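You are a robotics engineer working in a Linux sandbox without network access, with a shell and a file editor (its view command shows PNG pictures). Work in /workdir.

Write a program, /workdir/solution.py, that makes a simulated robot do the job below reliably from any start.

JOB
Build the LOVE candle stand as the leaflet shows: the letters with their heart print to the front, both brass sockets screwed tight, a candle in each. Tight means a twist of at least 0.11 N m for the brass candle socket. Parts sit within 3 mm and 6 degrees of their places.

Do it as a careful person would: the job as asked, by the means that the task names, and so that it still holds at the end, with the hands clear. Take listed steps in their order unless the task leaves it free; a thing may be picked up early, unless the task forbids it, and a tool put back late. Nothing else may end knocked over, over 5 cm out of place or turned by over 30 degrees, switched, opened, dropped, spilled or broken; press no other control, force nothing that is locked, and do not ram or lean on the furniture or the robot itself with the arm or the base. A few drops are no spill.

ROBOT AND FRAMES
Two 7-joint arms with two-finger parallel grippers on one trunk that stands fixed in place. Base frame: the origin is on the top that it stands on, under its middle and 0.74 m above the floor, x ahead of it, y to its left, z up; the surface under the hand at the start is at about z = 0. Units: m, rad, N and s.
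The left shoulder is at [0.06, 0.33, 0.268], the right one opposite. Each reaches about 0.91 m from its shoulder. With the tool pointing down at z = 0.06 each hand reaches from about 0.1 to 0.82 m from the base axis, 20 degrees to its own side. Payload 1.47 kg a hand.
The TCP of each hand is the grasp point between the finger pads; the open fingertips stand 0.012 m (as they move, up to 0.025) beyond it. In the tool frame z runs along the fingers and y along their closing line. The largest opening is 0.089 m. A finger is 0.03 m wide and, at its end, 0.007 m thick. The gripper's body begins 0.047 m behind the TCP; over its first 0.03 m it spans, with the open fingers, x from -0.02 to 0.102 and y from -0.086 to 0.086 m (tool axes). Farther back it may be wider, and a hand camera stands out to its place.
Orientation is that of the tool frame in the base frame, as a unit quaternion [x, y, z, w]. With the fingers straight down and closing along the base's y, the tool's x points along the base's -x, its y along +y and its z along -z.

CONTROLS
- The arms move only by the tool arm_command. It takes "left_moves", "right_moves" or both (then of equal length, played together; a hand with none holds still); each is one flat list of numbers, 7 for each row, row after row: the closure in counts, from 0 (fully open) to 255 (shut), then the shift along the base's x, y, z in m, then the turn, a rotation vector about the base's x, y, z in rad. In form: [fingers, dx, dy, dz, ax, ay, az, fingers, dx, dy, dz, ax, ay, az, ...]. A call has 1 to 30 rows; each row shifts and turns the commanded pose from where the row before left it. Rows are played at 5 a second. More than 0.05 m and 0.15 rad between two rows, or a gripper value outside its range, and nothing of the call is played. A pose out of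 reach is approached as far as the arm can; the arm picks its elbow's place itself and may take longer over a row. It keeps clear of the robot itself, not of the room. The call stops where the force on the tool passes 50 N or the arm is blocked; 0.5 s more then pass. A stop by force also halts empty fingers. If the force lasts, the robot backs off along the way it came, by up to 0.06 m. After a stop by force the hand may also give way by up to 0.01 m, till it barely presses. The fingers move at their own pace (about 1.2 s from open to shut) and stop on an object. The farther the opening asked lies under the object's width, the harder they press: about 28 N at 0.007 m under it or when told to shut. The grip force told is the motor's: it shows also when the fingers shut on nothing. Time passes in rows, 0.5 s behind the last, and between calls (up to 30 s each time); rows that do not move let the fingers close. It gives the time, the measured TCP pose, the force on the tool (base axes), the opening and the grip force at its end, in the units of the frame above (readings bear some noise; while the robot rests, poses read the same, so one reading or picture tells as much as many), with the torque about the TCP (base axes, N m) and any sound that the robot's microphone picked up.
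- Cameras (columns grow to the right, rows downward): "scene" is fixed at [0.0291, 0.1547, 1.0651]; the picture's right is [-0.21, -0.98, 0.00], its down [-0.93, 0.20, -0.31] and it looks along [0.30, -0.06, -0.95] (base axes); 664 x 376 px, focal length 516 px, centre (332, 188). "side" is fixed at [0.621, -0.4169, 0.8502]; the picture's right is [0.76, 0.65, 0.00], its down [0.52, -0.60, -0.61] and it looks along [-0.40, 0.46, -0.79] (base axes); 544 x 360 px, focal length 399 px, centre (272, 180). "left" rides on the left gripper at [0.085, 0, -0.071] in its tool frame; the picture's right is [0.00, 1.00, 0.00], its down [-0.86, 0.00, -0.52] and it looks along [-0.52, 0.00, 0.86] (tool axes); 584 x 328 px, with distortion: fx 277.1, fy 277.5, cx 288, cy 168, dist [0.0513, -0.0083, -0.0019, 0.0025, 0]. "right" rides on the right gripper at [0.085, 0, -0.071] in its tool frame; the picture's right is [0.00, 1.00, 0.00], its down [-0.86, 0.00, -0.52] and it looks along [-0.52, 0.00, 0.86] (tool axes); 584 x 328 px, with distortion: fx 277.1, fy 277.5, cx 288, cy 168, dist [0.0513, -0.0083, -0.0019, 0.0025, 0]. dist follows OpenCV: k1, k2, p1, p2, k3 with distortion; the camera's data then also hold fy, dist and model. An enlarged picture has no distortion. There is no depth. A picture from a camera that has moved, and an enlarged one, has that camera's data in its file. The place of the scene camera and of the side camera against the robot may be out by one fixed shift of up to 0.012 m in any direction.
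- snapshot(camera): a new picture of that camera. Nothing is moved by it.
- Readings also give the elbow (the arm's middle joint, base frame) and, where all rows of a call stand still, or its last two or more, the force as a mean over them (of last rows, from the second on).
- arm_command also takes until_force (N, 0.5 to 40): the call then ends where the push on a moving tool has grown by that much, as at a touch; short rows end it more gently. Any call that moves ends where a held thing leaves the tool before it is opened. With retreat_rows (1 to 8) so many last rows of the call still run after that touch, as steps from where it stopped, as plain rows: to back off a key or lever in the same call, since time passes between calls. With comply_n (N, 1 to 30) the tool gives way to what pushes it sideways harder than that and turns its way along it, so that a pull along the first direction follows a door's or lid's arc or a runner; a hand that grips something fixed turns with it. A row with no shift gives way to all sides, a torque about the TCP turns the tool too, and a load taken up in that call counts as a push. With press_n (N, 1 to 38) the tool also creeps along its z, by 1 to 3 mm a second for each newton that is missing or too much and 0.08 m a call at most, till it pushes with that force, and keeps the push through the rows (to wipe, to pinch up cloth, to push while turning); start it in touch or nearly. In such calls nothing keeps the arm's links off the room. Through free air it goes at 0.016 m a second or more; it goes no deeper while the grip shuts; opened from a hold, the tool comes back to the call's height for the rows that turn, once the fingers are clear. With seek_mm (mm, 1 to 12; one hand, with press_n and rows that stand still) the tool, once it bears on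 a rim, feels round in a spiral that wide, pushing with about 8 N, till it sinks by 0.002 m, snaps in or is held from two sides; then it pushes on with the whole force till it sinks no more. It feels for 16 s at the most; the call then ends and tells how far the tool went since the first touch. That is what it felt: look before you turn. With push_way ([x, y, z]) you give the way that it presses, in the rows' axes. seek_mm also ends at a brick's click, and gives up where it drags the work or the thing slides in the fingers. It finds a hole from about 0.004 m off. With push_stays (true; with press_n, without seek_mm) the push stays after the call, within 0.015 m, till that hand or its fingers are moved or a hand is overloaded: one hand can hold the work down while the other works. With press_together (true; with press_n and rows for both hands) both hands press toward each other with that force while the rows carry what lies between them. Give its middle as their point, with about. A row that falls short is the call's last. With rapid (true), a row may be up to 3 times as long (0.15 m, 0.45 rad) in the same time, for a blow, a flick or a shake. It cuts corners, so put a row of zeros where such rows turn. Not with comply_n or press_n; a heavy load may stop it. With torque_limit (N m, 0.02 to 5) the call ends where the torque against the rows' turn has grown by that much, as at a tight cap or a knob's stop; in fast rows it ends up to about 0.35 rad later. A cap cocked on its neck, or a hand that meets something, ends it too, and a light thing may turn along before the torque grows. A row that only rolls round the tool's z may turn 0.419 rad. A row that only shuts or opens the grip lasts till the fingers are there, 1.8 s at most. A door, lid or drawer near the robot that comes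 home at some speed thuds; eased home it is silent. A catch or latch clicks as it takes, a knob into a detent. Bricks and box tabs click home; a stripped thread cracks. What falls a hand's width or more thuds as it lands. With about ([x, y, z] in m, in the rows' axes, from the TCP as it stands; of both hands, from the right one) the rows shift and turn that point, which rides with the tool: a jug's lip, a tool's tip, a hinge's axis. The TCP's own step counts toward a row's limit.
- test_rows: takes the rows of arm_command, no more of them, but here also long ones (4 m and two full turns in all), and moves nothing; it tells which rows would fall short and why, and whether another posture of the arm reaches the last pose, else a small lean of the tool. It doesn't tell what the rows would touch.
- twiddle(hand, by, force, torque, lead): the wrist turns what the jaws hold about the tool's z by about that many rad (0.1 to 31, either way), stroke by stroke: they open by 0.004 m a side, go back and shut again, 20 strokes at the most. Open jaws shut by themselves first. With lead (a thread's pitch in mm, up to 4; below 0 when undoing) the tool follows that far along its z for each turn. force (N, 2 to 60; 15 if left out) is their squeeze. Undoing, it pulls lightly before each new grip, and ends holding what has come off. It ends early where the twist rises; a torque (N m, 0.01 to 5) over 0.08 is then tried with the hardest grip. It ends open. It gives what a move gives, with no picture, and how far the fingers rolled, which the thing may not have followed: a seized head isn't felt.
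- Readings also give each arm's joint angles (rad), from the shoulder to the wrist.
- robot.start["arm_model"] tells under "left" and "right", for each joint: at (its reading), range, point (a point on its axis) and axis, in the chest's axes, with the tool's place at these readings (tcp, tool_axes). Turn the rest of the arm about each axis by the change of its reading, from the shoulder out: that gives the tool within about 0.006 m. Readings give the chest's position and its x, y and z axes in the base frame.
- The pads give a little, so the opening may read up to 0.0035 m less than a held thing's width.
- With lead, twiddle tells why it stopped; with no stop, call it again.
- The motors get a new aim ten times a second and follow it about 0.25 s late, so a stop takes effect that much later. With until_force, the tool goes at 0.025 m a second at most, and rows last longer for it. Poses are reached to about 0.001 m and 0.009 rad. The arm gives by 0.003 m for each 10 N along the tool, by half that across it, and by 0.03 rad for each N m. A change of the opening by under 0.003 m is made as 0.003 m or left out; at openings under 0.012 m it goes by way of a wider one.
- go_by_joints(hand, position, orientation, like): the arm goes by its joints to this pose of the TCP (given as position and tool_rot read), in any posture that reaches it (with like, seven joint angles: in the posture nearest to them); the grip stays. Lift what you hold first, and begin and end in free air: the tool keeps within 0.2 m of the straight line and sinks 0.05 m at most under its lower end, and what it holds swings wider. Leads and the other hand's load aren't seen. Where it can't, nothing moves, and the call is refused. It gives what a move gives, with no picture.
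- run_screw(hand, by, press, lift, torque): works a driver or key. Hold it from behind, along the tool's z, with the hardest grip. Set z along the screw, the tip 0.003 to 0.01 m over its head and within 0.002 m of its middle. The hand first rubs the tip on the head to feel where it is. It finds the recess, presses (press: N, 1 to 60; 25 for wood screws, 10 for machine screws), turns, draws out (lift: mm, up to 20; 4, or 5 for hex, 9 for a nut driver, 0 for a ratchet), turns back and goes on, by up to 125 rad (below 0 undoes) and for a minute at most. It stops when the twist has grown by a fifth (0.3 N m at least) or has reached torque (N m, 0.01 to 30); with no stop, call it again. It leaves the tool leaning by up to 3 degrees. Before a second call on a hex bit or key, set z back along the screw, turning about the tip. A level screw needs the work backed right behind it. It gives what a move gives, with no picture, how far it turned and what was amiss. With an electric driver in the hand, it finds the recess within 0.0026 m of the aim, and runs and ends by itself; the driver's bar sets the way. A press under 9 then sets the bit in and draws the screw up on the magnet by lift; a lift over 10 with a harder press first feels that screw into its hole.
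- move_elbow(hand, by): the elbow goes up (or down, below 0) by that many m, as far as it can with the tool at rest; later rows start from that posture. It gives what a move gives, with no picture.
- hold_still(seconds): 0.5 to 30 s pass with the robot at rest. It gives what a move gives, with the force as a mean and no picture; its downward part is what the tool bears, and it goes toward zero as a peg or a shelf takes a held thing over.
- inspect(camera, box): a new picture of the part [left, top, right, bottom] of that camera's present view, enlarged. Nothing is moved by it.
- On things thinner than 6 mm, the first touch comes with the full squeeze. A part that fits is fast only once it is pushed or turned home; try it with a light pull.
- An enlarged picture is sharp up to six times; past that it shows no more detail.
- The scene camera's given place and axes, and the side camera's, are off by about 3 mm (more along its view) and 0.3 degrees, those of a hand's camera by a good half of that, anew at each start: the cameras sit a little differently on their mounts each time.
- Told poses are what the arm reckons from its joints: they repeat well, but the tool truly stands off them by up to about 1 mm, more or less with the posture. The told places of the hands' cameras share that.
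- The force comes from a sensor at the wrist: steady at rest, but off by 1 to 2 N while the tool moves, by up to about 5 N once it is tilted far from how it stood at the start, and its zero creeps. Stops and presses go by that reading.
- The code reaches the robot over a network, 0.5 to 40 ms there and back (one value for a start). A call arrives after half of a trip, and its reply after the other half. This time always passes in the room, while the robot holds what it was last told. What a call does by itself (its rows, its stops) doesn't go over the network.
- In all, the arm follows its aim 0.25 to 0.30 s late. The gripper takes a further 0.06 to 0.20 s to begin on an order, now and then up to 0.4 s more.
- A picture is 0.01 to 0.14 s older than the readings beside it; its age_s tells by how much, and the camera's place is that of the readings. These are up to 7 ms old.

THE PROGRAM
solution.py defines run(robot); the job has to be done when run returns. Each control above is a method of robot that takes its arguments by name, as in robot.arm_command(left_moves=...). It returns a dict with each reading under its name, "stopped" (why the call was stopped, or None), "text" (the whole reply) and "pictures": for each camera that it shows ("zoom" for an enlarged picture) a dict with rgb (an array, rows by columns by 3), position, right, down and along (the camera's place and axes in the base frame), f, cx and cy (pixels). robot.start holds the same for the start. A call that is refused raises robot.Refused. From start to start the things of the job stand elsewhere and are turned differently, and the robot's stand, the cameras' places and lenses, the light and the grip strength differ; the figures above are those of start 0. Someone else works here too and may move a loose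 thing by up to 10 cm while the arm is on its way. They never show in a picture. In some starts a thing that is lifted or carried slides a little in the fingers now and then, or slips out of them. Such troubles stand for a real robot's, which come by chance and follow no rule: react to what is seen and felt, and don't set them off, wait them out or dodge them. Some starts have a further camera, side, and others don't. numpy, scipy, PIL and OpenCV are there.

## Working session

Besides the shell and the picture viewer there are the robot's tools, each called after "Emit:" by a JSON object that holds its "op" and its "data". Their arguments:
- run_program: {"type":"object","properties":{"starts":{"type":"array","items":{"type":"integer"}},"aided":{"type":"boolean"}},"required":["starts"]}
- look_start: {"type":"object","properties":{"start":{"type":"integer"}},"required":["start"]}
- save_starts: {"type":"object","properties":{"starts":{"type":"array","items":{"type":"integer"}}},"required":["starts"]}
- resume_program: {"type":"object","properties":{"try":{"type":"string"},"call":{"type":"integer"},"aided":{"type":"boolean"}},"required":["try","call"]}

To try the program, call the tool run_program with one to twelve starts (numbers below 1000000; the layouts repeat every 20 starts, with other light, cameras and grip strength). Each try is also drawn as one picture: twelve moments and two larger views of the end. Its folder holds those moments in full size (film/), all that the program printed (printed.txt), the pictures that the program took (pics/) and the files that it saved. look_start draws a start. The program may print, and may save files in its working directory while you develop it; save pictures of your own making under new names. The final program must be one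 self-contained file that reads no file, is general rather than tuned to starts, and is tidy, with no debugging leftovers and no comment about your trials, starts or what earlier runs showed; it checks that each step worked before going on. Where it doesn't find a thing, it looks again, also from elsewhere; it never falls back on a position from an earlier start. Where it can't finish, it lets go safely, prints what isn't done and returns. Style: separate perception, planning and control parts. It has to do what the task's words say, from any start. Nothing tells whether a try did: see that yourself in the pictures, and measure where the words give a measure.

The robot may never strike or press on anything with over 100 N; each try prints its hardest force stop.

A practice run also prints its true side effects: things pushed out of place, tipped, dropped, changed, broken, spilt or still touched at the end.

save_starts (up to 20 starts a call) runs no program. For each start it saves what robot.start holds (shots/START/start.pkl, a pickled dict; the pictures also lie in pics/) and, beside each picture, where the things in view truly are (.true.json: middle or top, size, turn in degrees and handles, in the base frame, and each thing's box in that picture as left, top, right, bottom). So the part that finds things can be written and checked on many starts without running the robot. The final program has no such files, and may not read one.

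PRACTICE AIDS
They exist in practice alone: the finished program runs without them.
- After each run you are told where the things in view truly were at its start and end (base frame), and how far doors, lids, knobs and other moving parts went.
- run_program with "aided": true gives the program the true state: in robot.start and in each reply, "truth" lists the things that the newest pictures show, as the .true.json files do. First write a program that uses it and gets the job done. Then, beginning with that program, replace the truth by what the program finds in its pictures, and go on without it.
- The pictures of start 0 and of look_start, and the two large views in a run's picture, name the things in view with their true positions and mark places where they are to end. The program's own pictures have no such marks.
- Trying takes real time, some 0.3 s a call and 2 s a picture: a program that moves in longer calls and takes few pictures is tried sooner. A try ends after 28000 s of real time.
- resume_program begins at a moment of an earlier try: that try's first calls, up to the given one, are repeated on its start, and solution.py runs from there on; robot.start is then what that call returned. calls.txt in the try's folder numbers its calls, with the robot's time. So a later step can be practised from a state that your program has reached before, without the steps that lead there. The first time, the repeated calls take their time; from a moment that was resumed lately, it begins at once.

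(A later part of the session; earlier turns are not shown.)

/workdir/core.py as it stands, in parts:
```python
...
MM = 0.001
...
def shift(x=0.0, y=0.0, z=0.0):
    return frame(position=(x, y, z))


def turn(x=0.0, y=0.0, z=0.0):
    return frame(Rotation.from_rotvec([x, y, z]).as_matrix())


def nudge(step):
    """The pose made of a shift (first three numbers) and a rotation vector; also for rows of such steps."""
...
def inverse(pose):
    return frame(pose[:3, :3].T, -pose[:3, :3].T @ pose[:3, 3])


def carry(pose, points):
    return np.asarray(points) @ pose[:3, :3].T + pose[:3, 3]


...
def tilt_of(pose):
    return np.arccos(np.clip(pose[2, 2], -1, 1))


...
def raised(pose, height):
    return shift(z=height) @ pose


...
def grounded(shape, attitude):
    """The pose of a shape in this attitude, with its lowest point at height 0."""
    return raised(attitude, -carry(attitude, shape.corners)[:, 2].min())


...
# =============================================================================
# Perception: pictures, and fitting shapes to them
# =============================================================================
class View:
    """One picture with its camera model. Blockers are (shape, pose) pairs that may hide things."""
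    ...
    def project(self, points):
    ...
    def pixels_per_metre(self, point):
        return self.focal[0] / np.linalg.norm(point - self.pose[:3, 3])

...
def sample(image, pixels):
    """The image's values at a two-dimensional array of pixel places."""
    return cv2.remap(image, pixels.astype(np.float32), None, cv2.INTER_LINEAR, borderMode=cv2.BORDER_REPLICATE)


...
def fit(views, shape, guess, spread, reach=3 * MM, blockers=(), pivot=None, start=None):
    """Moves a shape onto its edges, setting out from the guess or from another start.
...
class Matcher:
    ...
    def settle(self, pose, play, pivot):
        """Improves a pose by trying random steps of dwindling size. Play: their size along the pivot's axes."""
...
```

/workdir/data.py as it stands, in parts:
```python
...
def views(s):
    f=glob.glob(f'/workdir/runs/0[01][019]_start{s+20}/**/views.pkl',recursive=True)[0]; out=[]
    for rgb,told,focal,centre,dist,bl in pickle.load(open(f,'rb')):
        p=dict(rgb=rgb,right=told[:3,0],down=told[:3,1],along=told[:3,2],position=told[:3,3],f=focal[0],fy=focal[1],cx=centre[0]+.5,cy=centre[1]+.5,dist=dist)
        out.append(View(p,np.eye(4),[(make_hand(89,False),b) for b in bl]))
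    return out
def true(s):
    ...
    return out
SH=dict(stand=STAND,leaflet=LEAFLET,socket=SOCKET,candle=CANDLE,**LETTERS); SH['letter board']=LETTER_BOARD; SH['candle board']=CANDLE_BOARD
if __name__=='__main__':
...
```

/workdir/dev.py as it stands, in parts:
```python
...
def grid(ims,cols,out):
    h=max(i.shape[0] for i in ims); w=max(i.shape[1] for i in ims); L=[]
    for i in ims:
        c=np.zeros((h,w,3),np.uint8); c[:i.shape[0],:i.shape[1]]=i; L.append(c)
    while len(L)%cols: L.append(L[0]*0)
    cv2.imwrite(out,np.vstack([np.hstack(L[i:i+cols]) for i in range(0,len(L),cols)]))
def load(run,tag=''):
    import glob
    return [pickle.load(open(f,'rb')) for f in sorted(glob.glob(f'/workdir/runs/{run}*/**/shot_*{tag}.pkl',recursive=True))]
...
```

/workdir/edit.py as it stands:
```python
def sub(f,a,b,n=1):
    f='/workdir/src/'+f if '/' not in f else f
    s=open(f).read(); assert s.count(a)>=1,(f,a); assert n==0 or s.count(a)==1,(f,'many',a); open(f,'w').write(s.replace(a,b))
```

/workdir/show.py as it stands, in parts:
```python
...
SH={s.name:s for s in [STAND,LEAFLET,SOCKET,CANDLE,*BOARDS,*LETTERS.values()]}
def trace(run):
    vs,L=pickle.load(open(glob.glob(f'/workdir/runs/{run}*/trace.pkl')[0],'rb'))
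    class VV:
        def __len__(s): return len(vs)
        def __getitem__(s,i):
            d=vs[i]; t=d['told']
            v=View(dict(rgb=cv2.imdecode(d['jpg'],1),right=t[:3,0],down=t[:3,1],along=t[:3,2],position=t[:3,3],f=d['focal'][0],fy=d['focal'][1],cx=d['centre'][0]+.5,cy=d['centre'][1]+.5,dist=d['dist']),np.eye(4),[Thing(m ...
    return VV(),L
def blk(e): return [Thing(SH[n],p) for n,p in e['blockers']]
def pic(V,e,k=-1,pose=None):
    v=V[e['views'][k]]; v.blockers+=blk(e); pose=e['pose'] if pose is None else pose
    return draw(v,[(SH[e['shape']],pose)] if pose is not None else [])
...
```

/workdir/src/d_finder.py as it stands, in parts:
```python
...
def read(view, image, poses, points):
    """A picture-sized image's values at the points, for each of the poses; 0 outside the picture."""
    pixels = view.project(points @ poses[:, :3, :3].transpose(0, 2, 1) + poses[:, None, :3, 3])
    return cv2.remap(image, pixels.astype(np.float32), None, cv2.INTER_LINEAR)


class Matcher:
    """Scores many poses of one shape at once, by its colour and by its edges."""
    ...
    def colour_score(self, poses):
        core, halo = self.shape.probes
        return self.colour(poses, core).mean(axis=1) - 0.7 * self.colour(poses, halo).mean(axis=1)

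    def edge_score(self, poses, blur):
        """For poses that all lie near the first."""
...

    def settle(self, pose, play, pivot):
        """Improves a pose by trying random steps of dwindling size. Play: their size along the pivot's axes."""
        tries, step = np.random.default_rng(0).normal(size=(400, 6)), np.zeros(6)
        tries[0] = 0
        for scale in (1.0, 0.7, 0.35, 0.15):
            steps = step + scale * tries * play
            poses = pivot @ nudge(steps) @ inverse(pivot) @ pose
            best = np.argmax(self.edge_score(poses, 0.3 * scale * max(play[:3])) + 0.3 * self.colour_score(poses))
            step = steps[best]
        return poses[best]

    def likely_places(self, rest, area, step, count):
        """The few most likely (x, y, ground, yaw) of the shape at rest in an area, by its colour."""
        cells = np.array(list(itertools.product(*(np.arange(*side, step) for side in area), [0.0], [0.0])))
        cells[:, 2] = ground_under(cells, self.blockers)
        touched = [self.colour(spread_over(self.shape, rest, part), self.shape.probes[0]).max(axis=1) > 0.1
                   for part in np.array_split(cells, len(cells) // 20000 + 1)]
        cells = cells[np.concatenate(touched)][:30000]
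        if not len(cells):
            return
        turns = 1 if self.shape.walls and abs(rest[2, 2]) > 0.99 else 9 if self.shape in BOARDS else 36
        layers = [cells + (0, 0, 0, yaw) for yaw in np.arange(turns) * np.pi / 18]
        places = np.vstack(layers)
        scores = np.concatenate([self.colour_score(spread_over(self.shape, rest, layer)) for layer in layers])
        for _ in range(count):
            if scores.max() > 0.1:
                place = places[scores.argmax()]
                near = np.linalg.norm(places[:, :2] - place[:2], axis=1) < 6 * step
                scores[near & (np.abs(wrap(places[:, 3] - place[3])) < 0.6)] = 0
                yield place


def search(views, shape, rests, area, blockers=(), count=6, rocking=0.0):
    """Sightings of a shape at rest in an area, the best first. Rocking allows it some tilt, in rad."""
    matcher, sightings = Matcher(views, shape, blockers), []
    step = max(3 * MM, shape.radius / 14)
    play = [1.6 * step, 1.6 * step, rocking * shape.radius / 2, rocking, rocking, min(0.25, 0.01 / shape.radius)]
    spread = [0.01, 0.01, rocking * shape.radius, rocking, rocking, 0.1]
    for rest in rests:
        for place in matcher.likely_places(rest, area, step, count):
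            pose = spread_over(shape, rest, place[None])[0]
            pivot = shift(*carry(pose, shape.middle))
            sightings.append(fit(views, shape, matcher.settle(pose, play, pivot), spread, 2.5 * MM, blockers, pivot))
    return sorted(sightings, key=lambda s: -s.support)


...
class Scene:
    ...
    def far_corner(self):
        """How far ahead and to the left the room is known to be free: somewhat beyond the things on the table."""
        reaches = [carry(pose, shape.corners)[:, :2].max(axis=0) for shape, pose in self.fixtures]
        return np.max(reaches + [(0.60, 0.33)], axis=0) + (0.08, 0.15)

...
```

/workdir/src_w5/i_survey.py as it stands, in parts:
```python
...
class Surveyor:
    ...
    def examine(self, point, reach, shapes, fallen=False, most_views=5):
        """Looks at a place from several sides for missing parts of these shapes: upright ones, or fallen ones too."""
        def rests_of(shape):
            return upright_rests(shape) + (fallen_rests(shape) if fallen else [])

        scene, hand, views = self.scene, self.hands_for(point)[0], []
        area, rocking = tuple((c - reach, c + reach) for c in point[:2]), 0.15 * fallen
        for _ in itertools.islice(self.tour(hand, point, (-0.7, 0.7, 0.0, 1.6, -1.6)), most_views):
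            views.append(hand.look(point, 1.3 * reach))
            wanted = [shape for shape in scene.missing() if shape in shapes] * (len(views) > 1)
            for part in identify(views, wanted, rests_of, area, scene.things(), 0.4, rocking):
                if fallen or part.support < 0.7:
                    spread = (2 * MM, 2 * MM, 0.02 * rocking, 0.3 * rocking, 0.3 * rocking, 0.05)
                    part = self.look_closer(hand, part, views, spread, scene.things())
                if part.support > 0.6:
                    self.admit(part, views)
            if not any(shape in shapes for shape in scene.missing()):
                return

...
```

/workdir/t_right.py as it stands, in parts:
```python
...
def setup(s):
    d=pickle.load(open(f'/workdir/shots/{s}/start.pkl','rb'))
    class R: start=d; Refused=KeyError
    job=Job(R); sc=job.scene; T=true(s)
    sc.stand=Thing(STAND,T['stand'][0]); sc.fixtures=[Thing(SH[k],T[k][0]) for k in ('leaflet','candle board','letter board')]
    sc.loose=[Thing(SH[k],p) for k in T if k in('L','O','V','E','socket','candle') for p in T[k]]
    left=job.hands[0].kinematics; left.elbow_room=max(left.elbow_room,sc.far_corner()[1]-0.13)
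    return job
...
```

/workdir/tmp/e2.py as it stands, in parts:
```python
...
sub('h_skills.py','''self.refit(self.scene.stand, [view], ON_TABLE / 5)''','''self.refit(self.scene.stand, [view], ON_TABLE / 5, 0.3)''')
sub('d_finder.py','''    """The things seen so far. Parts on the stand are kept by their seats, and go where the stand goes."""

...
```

```bash
cd /workdir && python show.py 025_start150 131 135; sed -n 238,247p runs/025_start155/log.txt | cut -c1-170;  sed -n 104,110p runs/025_start155/log.txt | cut -c1-170; grep -n -B8 "out of reach" runs/025_start150/log.txt | head -12 | cut -c1-260
```

```text
   fit#105 O s0.83 (291.0 245.9 15.0 y-94.7 t0.0) d [-0.1 -0.2  0. ] [0. 0. 0.]
   fit#106 O s0.80 (291.0 245.4 15.0 y-94.7 t0.0) d [-0.1 -0.6  0. ] [ 0.  0. -0.]
    true in hand letter o [ 1.8 -0.1 10.5] est [-0.1 -0.  10.1] {'size': [0.051, 0.012, 0.083], 'tilt': 1}
   fit#107 O s0.58 (291.2 245.9 14.9 y-94.7 t0.1) d [-0.  -0.1 -0. ] [-0.1 -0.  -0. ]
 take t534 l tool(291.1 245.8 55.5 h85) w12.0 ey0.26 j4 2.99 load(291.2 245.9 14.9 y-94.7 t0.1) 
 lift t536 l tool(290.8 246.0 80.4 h85) w12.0 ey0.25 j4 2.97 load(290.9 246.1 39.8 y-94.7 t0.1) 
    | heard: thud
    | stopped in row 8 (left hand): the held thing left the tool; the commanded pose is now the measured one
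!! SETBACK in carry_to the O has slipped out of the fingers
Setback: the O has slipped out of the fingers.
   fit#43 socket s0.82 (297.6 -415.5 15.0 y21.6 t0.0) d [ 0.2 -0.   0. ] [0. 0. 0.]
    true in hand e socket [ 0.9 -0.4 15.9] est [ 0.2 -0.1 16. ] {'size': [0.03, 0.03, 0.034], 'tilt': 0}
   fit#44 socket s0.96 (297.4 -415.6 15.3 y21.6 t0.1) d [ 0.2 -0.1 -0.4] [ 0.  -0.1  0. ]
 take t250 r tool(297.7 -415.3 47.9 h22) w28.8 ey-0.21 j4 2.96 load(297.4 -415.6 15.3 y21.6 t0.1) 
 lift t252 r tool(297.7 -414.9 72.6 h22) w28.8 ey-0.18 j4 2.95 load(297.4 -415.3 40.0 y21.6 t0.1) 
    | stopped in row 12 (right hand): the held thing left the tool; the commanded pose is now the measured one
!! SETBACK in carry_to the socket has slipped out of the fingers
387-== examine t887 
388- go_by_joints t889 l tool(357.5 419.7 299.7 h165) w88.8 ey0.26 j4 2.36  True
389- go_by_joints t892 l tool(354.4 468.5 205.2 h-154) w88.8 ey0.26 j4 2.56  True
390-   search#151 O 4s s0.38(218.9 392.2 37.9 y13.8 t81.2) s0.35(207.3 359.4 34.1 y88.5 t84.0) s0.35(278.2 412.0 36.0 y78.1 t110.6)
391- go_by_joints t899 l tool(317.9 373.2 220.1 h114) w88.8 ey0.24 j4 2.69  True
392-   search#152 O 6s s0.49(248.0 399.5 17.1 y12.3 t107.9) s0.37(371.2 404.6 26.6 y-108.4 t13.3) s0.36(256.7 412.6 13.6 y71.6 t0.9)
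393-== examine t900 
394- go_by_joints t911 l tool(606.5 327.0 219.7 h-144) w88.8 ey0.33 j4 1.76  True
395:!! SETBACK in examine the left hand did not get there: out of reach
396:Setback: the left hand did not get there: out of reach.
--
500-== examine t1148 
```

View /workdir/tmp/a.png

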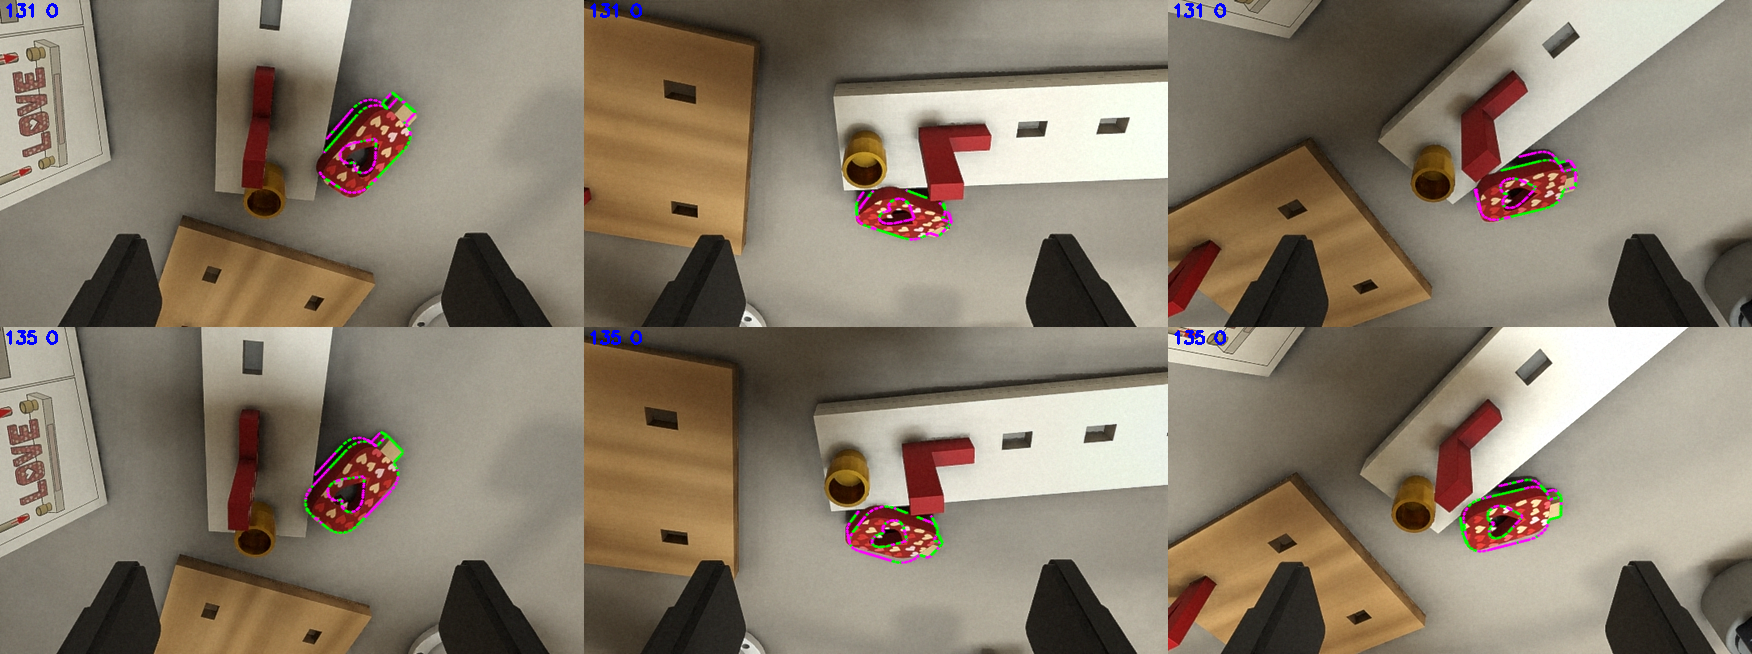

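```bash
cd /workdir && ls runs/025_start150; grep -n " 91[0-9]\.\| 90[5-9]\." runs/025_start150/calls.txt | cut -c1-400 | head; sed -n 394,399p runs/025_start150/log.txt | cut -c1-200
```

```text
calls.txt
film
film.png
log.txt
pics
printed.txt
solution.py
trace.pkl
587:587 906.5 s arm_command
588:588 907.6 s arm_command
589:589 910.7 s go_by_joints
590:590 911.6 s arm_command
591:591 911.6 s inspect
592:592 912.6 s arm_command
593:593 913.4 s arm_command
594:594 914.7 s arm_command
595:595 916.5 s go_by_joints
596:596 916.5 s snapshot
 go_by_joints t911 l tool(606.5 327.0 219.7 h-144) w88.8 ey0.33 j4 1.76  True
!! SETBACK in examine the left hand did not get there: out of reach
Setback: the left hand did not get there: out of reach.
 withdraw t913 l tool(602.8 329.6 213.1 h-145) w88.8 ey0.33 j4 1.74  
 withdraw t913 r tool(420.6 -387.7 300.1 h180) w88.5 ey-0.35 j4 2.21  
 go_by_joints t916 l tool(419.0 412.0 299.9 h-180) w88.8 ey0.34 j4 2.21  True
```

```bash
cd /workdir && ls runs/025_start150/pics | tail -400 | grep -n "591\|588" ; ls runs/025_start150/film; python - <<'EOF'
import cv2,glob,numpy as np
f=sorted(glob.glob('runs/025_start150/pics/*'))
print(f[:6])
fs=[x for x in f if x.endswith('png') and ('scene' in x or 'side' in x)][:2]+[x for x in f if x.endswith('png') and 'left' in x][:2]
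print(fs)
ims=[cv2.resize(cv2.imread(x),(664,376)) for x in fs]
cv2.imwrite('tmp/a.png',np.vstack([np.hstack(ims[:2]),np.hstack(ims[2:4])]))
EOF
```

```text
155:588_zoom.json
156:588_zoom.png
00_0s.png
01_48s.png
02_114s.png
03_185s.png
04_286s.png
05_447s.png
06_614s.png
07_791s.png
08_981s.png
09_1194s.png
10_1471s.png
11_1731s.png
['runs/025_start150/pics/000_left.json', 'runs/025_start150/pics/000_left.png', 'runs/025_start150/pics/000_right.json', 'runs/025_start150/pics/000_right.png', 'runs/025_start150/pics/000_scene.json', 'runs/025_start150/pics/000_scene.png']
['runs/025_start150/pics/000_scene.png', 'runs/025_start150/pics/000_side.png', 'runs/025_start150/pics/000_left.png', 'runs/025_start150/pics/005_left.png']
```

View /workdir/tmp/a.png

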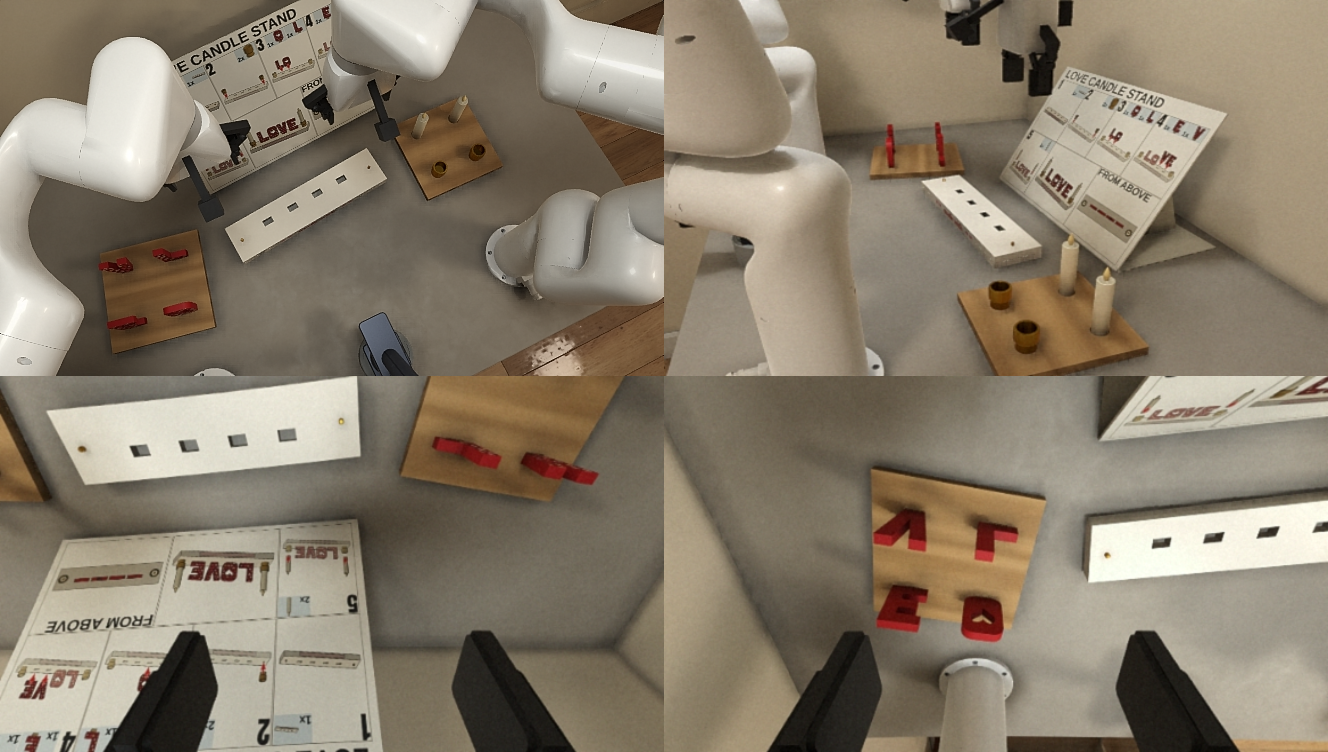

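```bash
cd /workdir && cat data.py | head -40; cat > tmp/t2.py <<'EOF'
import sys; sys.path.insert(0,'/workdir')
from data import *
ims=[]
for s in (10,0,1,2,3,4,5,6,7,8,9,11):
    d=pickle.load(open(f'/workdir/shots/{s}/start.pkl','rb')); T=true(s)
    v=View(d['pictures']['left'])
    X,Y=np.meshgrid(np.arange(0.55,0.95,0.002),np.arange(0.75,0.1,-0.002))
    im=sample(v.rgb,v.project(np.dstack([X,Y,0*X]))).copy()
    lx=carry(T['leaflet'][0],LEAFLET.corners)[:,0].max(); by=carry(T['letter board'][0],LETTER_BOARD.corners)[:,1].max()
    c=int((lx-0.55)/0.002); r=int((0.75-by)/0.002)
    im[::6,c]=(255,0,0); im[::6,c+40]=(0,0,255); im[r,::6]=(255,0,0); im[max(0,r-75),::6]=(0,0,255)
    cv2.putText(im,f'{s} {lx:.3f}',(4,16),0,.5,(255,0,0),1); ims.append(im[...,::-1])
cv2.imwrite('/workdir/tmp/a.png',np.vstack([np.hstack(ims[:6]),np.hstack(ims[6:])]))
EOF
python tmp/t2.py
```

```text
import glob, json
from dev import *
from m5 import truth
def views(s):
    f=glob.glob(f'/workdir/runs/0[01][019]_start{s+20}/**/views.pkl',recursive=True)[0]; out=[]
    for rgb,told,focal,centre,dist,bl in pickle.load(open(f,'rb')):
        p=dict(rgb=rgb,right=told[:3,0],down=told[:3,1],along=told[:3,2],position=told[:3,3],f=focal[0],fy=focal[1],cx=centre[0]+.5,cy=centre[1]+.5,dist=dist)
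        out.append(View(p,np.eye(4),[(make_hand(89,False),b) for b in bl]))
    return out
def true(s):
    out={}
    for t in truth(s):
        c=t['centre']; n=t['name']; y=np.radians([v for k,v in t.items() if 'turn' in k or 'yaw' in k][0])
        if n=='letter stand': k,p='stand',placed(c[0],c[1],.027,y)
        elif n.startswith('block'): k,p=n[-1].upper(),placed(c[0],c[1],.015,y)
        elif 'taper' in n: k,p='candle',placed(c[0],c[1],.003,y)
        elif 'socket' in n: k,p='socket',placed(c[0],c[1],.015,y)
        elif n=='leaflet': k,p=n,placed(c[0],c[1],0,y)@shift(y=-.096)
        else: k,p=n,placed(c[0],c[1],.015,y)
        out.setdefault(k,[]).append(p)
    return out
SH=dict(stand=STAND,leaflet=LEAFLET,socket=SOCKET,candle=CANDLE,**LETTERS); SH['letter board']=LETTER_BOARD; SH['candle board']=CANDLE_BOARD
if __name__=='__main__':
    print(truth(0)[0])
    ims=[]
    for s in (0,7,13):
        V=views(s); T=true(s)
        for v in V[:2]+V[3:]: ims.append(draw(v,[(SH[k],p) for k in T for p in T[k]] if s==0 else []))
    grid(ims,3,'tmp/a.png')
```

View /workdir/tmp/a.png

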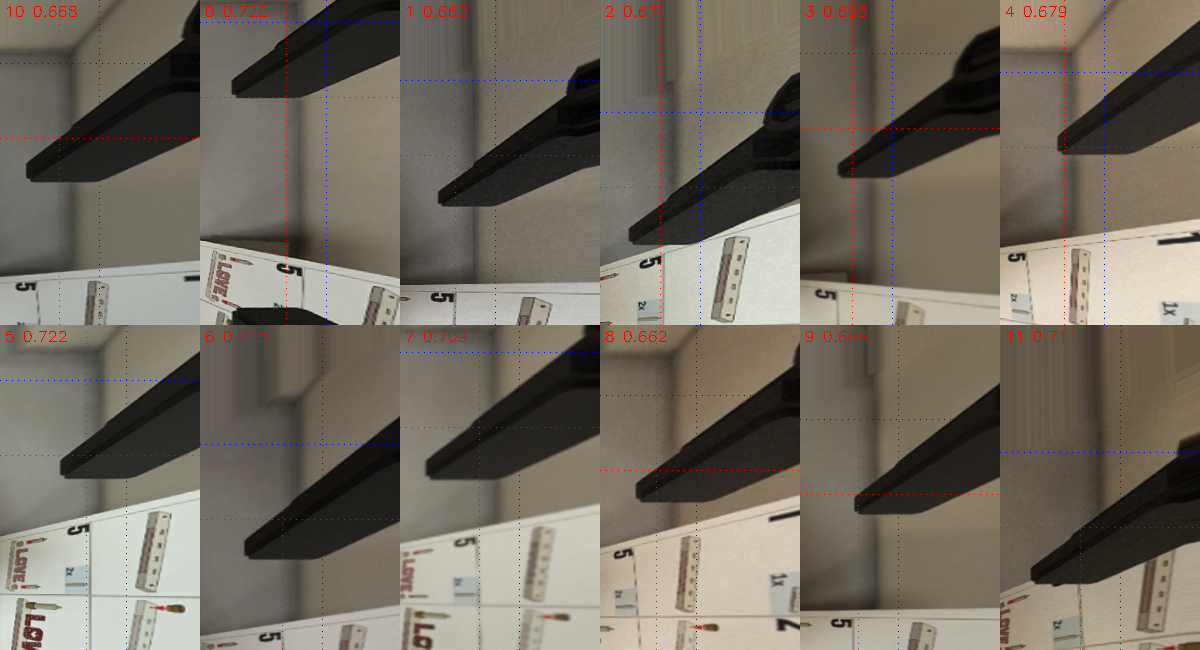

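```bash
cd /workdir && python - <<'EOF'
from edit import sub
sub('d_finder.py','np.max(reaches + [(0.60, 0.33)], axis=0) + (0.08, 0.15)','np.max(reaches + [(0.66, 0.33)], axis=0) + (0.02, 0.15)')
EOF
sh build.sh; cat > tmp/t3.py <<'EOF'
import sys; sys.path.insert(0,'/workdir')
from show import *
import time
def cem(M,pose,play,rounds=10,n=400,elite=25,seed=0):
    pivot=shift(*carry(pose,M.shape.middle)); rng=np.random.default_rng(seed); mean=np.zeros(6); cov=np.diag(np.square(play))
    for r in range(rounds):
        steps=rng.multivariate_normal(mean,cov,n); steps[0]=mean
        poses=pivot@nudge(steps)@inverse(pivot)@pose
        size=np.sqrt(np.trace(cov[:3,:3])/3+np.trace(cov[3:,3:])/3*M.shape.radius**2/4)
        sc=M.edge_score(poses,0.3*size)+0.5*M.colour_score(poses)
        top=steps[np.argsort(-sc)[:elite]]; cov=0.7*np.cov(top.T)+0.3*cov; mean=top.mean(0)
    return pivot@nudge(mean)@inverse(pivot)@pose
V,L=trace('025_start150'); ims=[]
for i in (129,131,135):
    e=L[i]; views=[V[k] for k in e['views']]; B=blk(e); shape=SH[e['shape']]; M=Matcher(views,shape,B); res=[]
    for pose,s in e['all'][:6]:
        t=time.time(); p=cem(M,pose,[.006,.006,.008,.3,.3,.2]); pv=shift(*carry(p,shape.middle))
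        r=fit(views,shape,p,[.005]*3+[.1]*3,2*MM,B,pv); res.append(r)
        print(i,f'{s:.2f} -> {r.support:.2f}',(r.middle*1e3).round(0),f'{np.degrees(tilt_of(r.pose)):.0f}',r.pose[:3,1].round(2),f'{time.time()-t:.1f}s')
    r=max(res,key=lambda r:r.support); ims+=[pic(V,e,k,r.pose) for k in range(len(views))][:2]
grid(ims,2,'/workdir/tmp/a.png')
EOF
python tmp/t3.py
```

```text
129 0.50 -> 0.39 [250. 132.  21.] 108 [ 0.09  0.31 -0.95] 0.3s
129 0.48 -> 0.36 [250. 133.  15.] 100 [ 0.16 -0.33  0.93] 0.2s
129 0.46 -> 0.35 [264. 133.  35.] 52 [-0.93 -0.34 -0.14] 0.2s
129 0.46 -> 0.43 [244. 123.  16.] 78 [-0.06 -0.21  0.98] 0.2s
129 0.45 -> 0.43 [244. 124.  16.] 78 [-0.07 -0.21  0.98] 0.2s
129 0.45 -> 0.43 [244. 124.  16.] 78 [-0.06 -0.21  0.98] 0.2s
131 0.45 -> 0.44 [245. 123.  16.] 76 [-0.09 -0.22  0.97] 0.4s
131 0.44 -> 0.44 [244. 123.  16.] 77 [ 0.08  0.21 -0.97] 0.3s
131 0.43 -> 0.41 [245. 124.  15.] 79 [-0.08 -0.18  0.98] 0.4s
131 0.43 -> 0.44 [244. 123.  16.] 77 [ 0.09  0.21 -0.97] 0.3s
131 0.40 -> 0.34 [250. 133.  17.] 97 [ 0.01 -0.17  0.99] 0.3s
131 0.39 -> 0.43 [244. 123.  16.] 77 [ 0.09  0.21 -0.97] 0.4s
135 0.50 -> 0.47 [245. 123.  16.] 79 [ 0.09  0.18 -0.98] 0.4s
135 0.49 -> 0.50 [246. 122.  17.] 75 [-0.15 -0.21  0.97] 0.4s
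135 0.48 -> 0.51 [245. 122.  17.] 75 [-0.14 -0.21  0.97] 0.4s
135 0.48 -> 0.45 [245. 123.  16.] 79 [ 0.08  0.17 -0.98] 0.4s
135 0.46 -> 0.40 [250. 132.  22.] 100 [-0.04  0.21 -0.98] 0.4s
135 0.41 -> 0.26 [268. 133.  43.] 51 [-0.97 -0.23 -0.08] 0.4s
```

View /workdir/tmp/a.png

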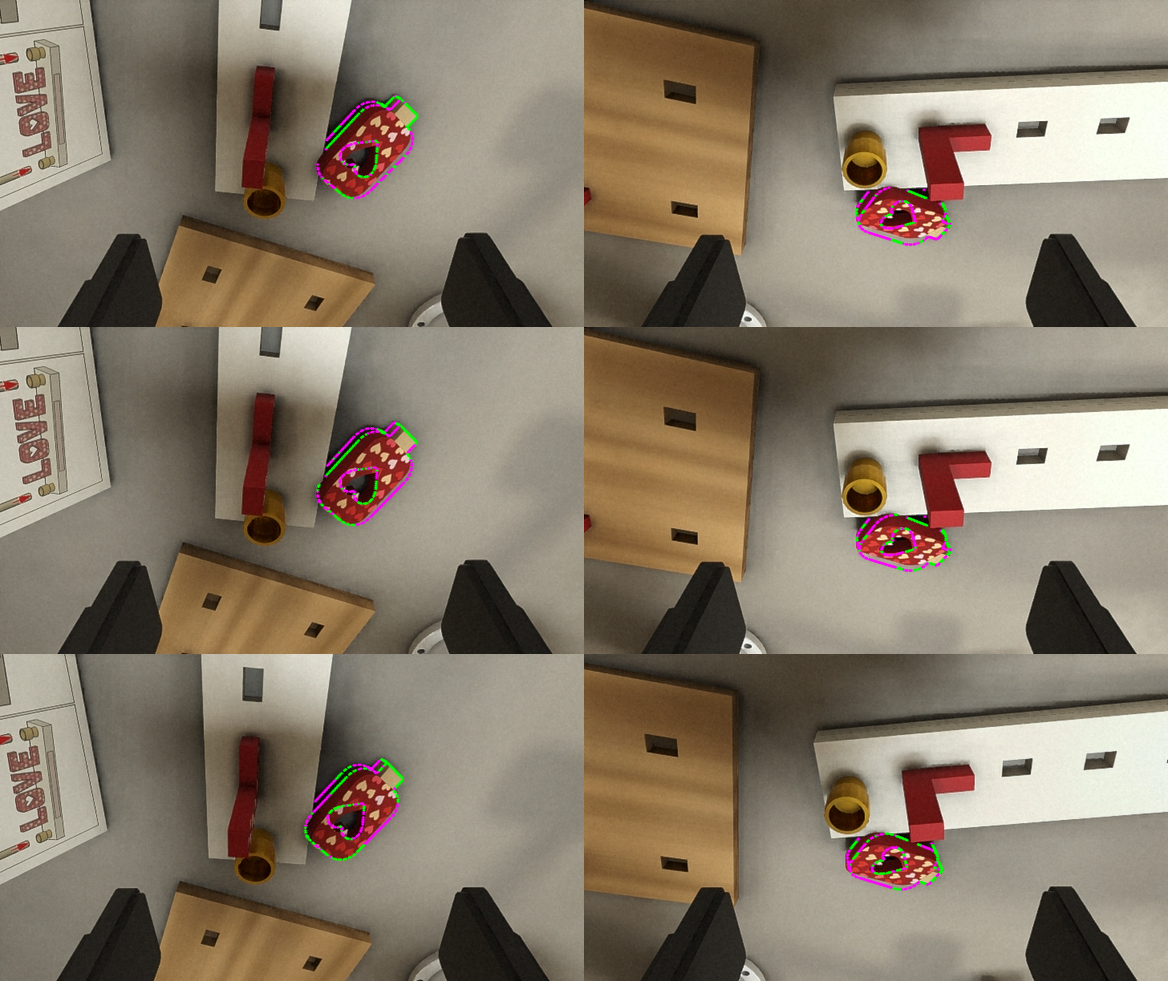

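```bash
cd /workdir && cat > tmp/t4.py <<'EOF'
import sys; sys.path.insert(0,'/workdir')
from show import *
import time
V,L=trace('025_start150'); ims=[]
for i in (131,135):
    e=L[i]; views=[V[k] for k in e['views']]; B=blk(e); shape=SH[e['shape']]; M=Matcher(views,shape,B); res=[]
    pose=e['all'][0][0]; c=carry(pose,shape.middle); pv=shift(*c)
    for rx,rz in itertools.product((-.5,0,.5),(-.9,-.45,0,.45,.9)):
        p=pose@shift(*shape.middle)@turn(rx,0,rz)@shift(*-shape.middle); p=raised(grounded(shape,p),0)
        pv=shift(*carry(p,shape.middle))
        p=M.settle(p,[.005,.005,.004,.15,.15,.2],pv)
        r=fit(views,shape,p,[.005]*3+[.1]*3,2.5*MM,B,pv); res.append(r)
        print(i,rx,rz,f'{r.support:.2f}',(r.middle*1e3).round(0),f'{np.degrees(tilt_of(r.pose)):.0f}',r.pose[:3,1].round(2)) if r.support>0.45 else 0
    r=max(res,key=lambda r:r.support); ims+=[pic(V,e,k,r.pose) for k in range(len(views))][:2]
grid(ims,2,'/workdir/tmp/a.png')
EOF
python tmp/t4.py
```

```text
131 -0.5 -0.45 0.65 [243. 124.  18.] 77 [-0.36 -0.04  0.93]
131 -0.5 0 0.47 [247. 122.  16.] 75 [-0.19 -0.19  0.96]
131 -0.5 0.45 0.46 [246. 122.  17.] 75 [-0.15 -0.22  0.97]
131 0 -0.45 0.85 [244. 123.  17.] 76 [-0.39 -0.03  0.92]
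135 -0.5 0 0.45 [245. 123.  16.] 77 [ 0.1   0.2  -0.98]
135 0 -0.45 0.51 [246. 122.  17.] 75 [ 0.15  0.2  -0.97]
135 0 0 0.50 [245. 122.  17.] 76 [ 0.14  0.2  -0.97]
135 0 0.45 0.50 [246. 122.  17.] 75 [ 0.15  0.21 -0.97]
135 0.5 0 0.82 [243. 123.  17.] 76 [ 0.39  0.03 -0.92]
```

View /workdir/tmp/a.png

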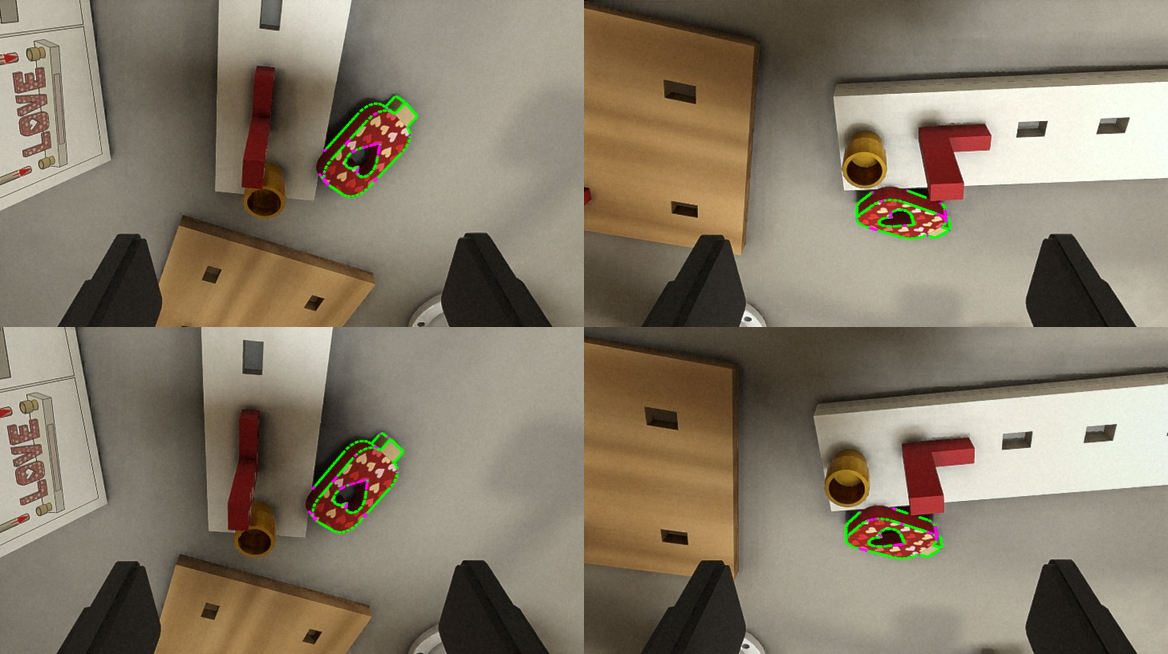

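```bash
cd /workdir && cat > tmp/t5.py <<'EOF'
import sys; sys.path.insert(0,'/workdir')
from show import *
import time,copy
def plain(v,mm):
    v=copy.copy(v); k=int(mm*MM*v.pixels_per_metre(C))|1; ker=cv2.getStructuringElement(cv2.MORPH_ELLIPSE,(k,k))
    v.rgb=cv2.morphologyEx(v.rgb,cv2.MORPH_OPEN,ker); v.smooth=cv2.morphologyEx(v.smooth,cv2.MORPH_OPEN,ker); return v
def cem(M,pose,play,wc,rounds=10,n=400,elite=25,seed=0):
    pivot=shift(*carry(pose,M.shape.middle)); rng=np.random.default_rng(seed); mean=np.zeros(6); cov=np.diag(np.square(play))
    for r in range(rounds):
        steps=rng.multivariate_normal(mean,cov,n); steps[0]=mean
        poses=pivot@nudge(steps)@inverse(pivot)@pose
        size=np.sqrt(np.trace(cov[:3,:3])/3+np.trace(cov[3:,3:])/3*M.shape.radius**2/4)
        sc=M.edge_score(poses,0.3*size)+wc*M.colour_score(poses)
        top=steps[np.argsort(-sc)[:elite]]; cov=0.7*np.cov(top.T)+0.3*cov; mean=top.mean(0)
    return pivot@nudge(mean)@inverse(pivot)@pose
V,L=trace('025_start150'); C=np.array([.244,.123,.018])
for mm in (0,7,10):
  for wc in (0.1,0.4):
    o=f'{mm} {wc}: '
    for i in (129,131,135):
        e=L[i]; views=[V[k] for k in e['views']]; B=blk(e); shape=SH[e['shape']]; M=Matcher([plain(v,mm) for v in views],shape,B)
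        for k,(pose,s) in enumerate(e['all'][:5]):
            p=cem(M,pose,[.006,.006,.008,.3,.3,.2],wc,seed=k); pv=shift(*carry(p,shape.middle))
            r=fit(views,shape,p,[.005]*3+[.1]*3,2*MM,B,pv); o+=f'{r.support:.2f} '
        o+='| '
    print(o)
cv2.imwrite('/workdir/tmp/a.png',np.hstack([plain(views[0],m).rgb[...,::-1] for m in (7,10)]))
EOF
python tmp/t5.py
```

```text
0 0.1: 0.51 0.47 0.44 0.83 0.47 | 0.84 0.84 0.84 0.41 0.39 | 0.83 0.82 0.50 0.82 0.47 | 
0 0.4: 0.51 0.44 0.38 0.42 0.42 | 0.41 0.44 0.42 0.44 0.39 | 0.50 0.50 0.50 0.47 0.41 | 
7 0.1: 0.48 0.40 0.41 0.83 0.47 | 0.85 0.84 0.41 0.84 0.49 | 0.82 0.82 0.82 0.82 0.46 | 
7 0.4: 0.44 0.43 0.30 0.43 0.43 | 0.41 0.42 0.42 0.42 0.39 | 0.50 0.50 0.50 0.50 0.39 | 
10 0.1: 0.46 0.45 0.42 0.84 0.48 | 0.84 0.84 0.84 0.43 0.48 | 0.82 0.82 0.51 0.83 0.47 | 
10 0.4: 0.44 0.42 0.32 0.44 0.41 | 0.41 0.41 0.41 0.41 0.39 | 0.50 0.50 0.50 0.50 0.46 | 
```

```bash
cd /workdir && python - <<'EOF'
from edit import sub
s=open('src/d_finder.py').read()
a=s.index('    def settle('); b=s.index('    def likely_places')
s=s[:a]+'''    def settle(self, pose, play, pivot):
        """Improves a pose by trying random steps, each lot drawn around the best of the last.

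        Play: the size of the first steps, along the pivot's axes.
        """
        dice, rest = np.random.default_rng(0), inverse(pivot) @ pose
        mean, scatter = np.zeros(6), np.diag(np.square(play))
        for _ in range(9):
            steps = np.vstack([mean, dice.multivariate_normal(mean, scatter, 400)])
            poses, sizes = pivot @ nudge(steps) @ rest, np.sqrt(scatter.diagonal())
            blur = 0.3 * max(sizes[:3].max(), 0.4 * self.shape.radius * sizes[3:5].max())
            best = steps[np.argsort(-self.edge_score(poses, blur) - 0.1 * self.colour_score(poses))[:20]]
            mean, scatter = best.mean(axis=0), 0.7 * np.cov(best.T) + 0.3 * scatter
        return pivot @ nudge(mean) @ rest

'''+s[b:]
open('src/d_finder.py','w').write(s)
sub('d_finder.py','''rocking * shape.radius / 2, rocking, rocking, min(0.25, 0.01 / shape.radius)]
    spread = [0.01, 0.01, rocking * shape.radius, rocking, rocking, 0.1]''','''rocking * shape.radius / 2, rocking, rocking, min(0.25, 0.01 / shape.radius)]
    spread = [0.01, 0.01, rocking * shape.radius / 2, rocking / 2, rocking / 2, 0.1]''')
sub('i_survey.py','0.15 * fallen','0.3 * fallen')
sub('i_survey.py','''(2 * MM, 2 * MM, 0.02 * rocking, 0.3 * rocking, 0.3 * rocking, 0.05)''','''(2 * MM, 2 * MM, 3 * MM * fallen, 0.045 * fallen, 0.045 * fallen, 0.05)''')
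EOF
sh build.sh; cat > t_replay.py <<'EOF'
"""replays recorded searches and compares the best sighting"""
from show import *
import time,collections
from multiprocessing import Pool
def one(run):
    V,L=trace(run); out=[]; n=collections.Counter()
    for i,e in enumerate(L):
        if e['kind']!='search' or not e['all']: continue
        kw=dict(e['kw']); fallen=kw.get('rocking',0)>0
        if fallen: kw['rocking']=0.3
        n[e['shape'],fallen]+=1
        if (not fallen and n[e['shape'],fallen]>2) or (fallen and e['all'][0][1]<0.45): continue
        t=time.time(); r=search([V[k] for k in e['views']],SH[e['shape']],e['rests'],e['area'],blk(e),**kw); p,s=e['all'][0]
        m=SH[e['shape']].middle; d=min(np.linalg.norm(carry(p,m)-x.middle) for x in r if x.support>r[0].support-0.1)
        out.append((run,i,e['shape'],fallen,s,r[0].support,d,time.time()-t))
    return out
if __name__=='__main__':
    with Pool(2) as p: R=sum(p.map(one,sys.argv[1:],1),[])
    for r in R:
        if abs(r[4]-r[5])>0.07 or (r[6]>0.003 and r[4]>0.5): print(r[0][-3:],r[1],r[2],'F'*r[3],f'{r[4]:.2f}->{r[5]:.2f} d{r[6]*1e3:.0f}')
    for k in sorted({r[2:4] for r in R}):
        a=np.array([r[4:] for r in R if r[2:4]==k]); print(k,len(a),a.mean(0).round(3))
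EOF
OMP_NUM_THREADS=1 timeout 570 python t_replay.py 025_start155 025_start146 021_start122 021_start127 021_start133 021_start134
```

```text
134 3 leaflet  0.58->0.58 d6
('E', False) 8 [0.843 0.841 0.    3.326]
('L', False) 11 [0.747 0.746 0.    3.436]
('L', True) 2 [ 0.951  0.949  0.    11.796]
('O', False) 9 [0.765 0.764 0.    3.518]
('O', True) 3 [ 0.793  0.793  0.    11.062]
('V', False) 8 [0.82  0.82  0.    3.128]
('candle', False) 8 [0.866 0.866 0.    1.788]
('candle', True) 4 [0.871 0.874 0.    3.918]
('candle board', False) 8 [0.818 0.818 0.    2.008]
('leaflet', False) 8 [0.652 0.651 0.001 2.755]
('letter board', False) 8 [0.726 0.726 0.    1.907]
('socket', False) 8 [0.861 0.86  0.    0.566]
('socket', True) 3 [0.774 0.779 0.    2.581]
('stand', False) 8 [0.777 0.777 0.    3.262]
```

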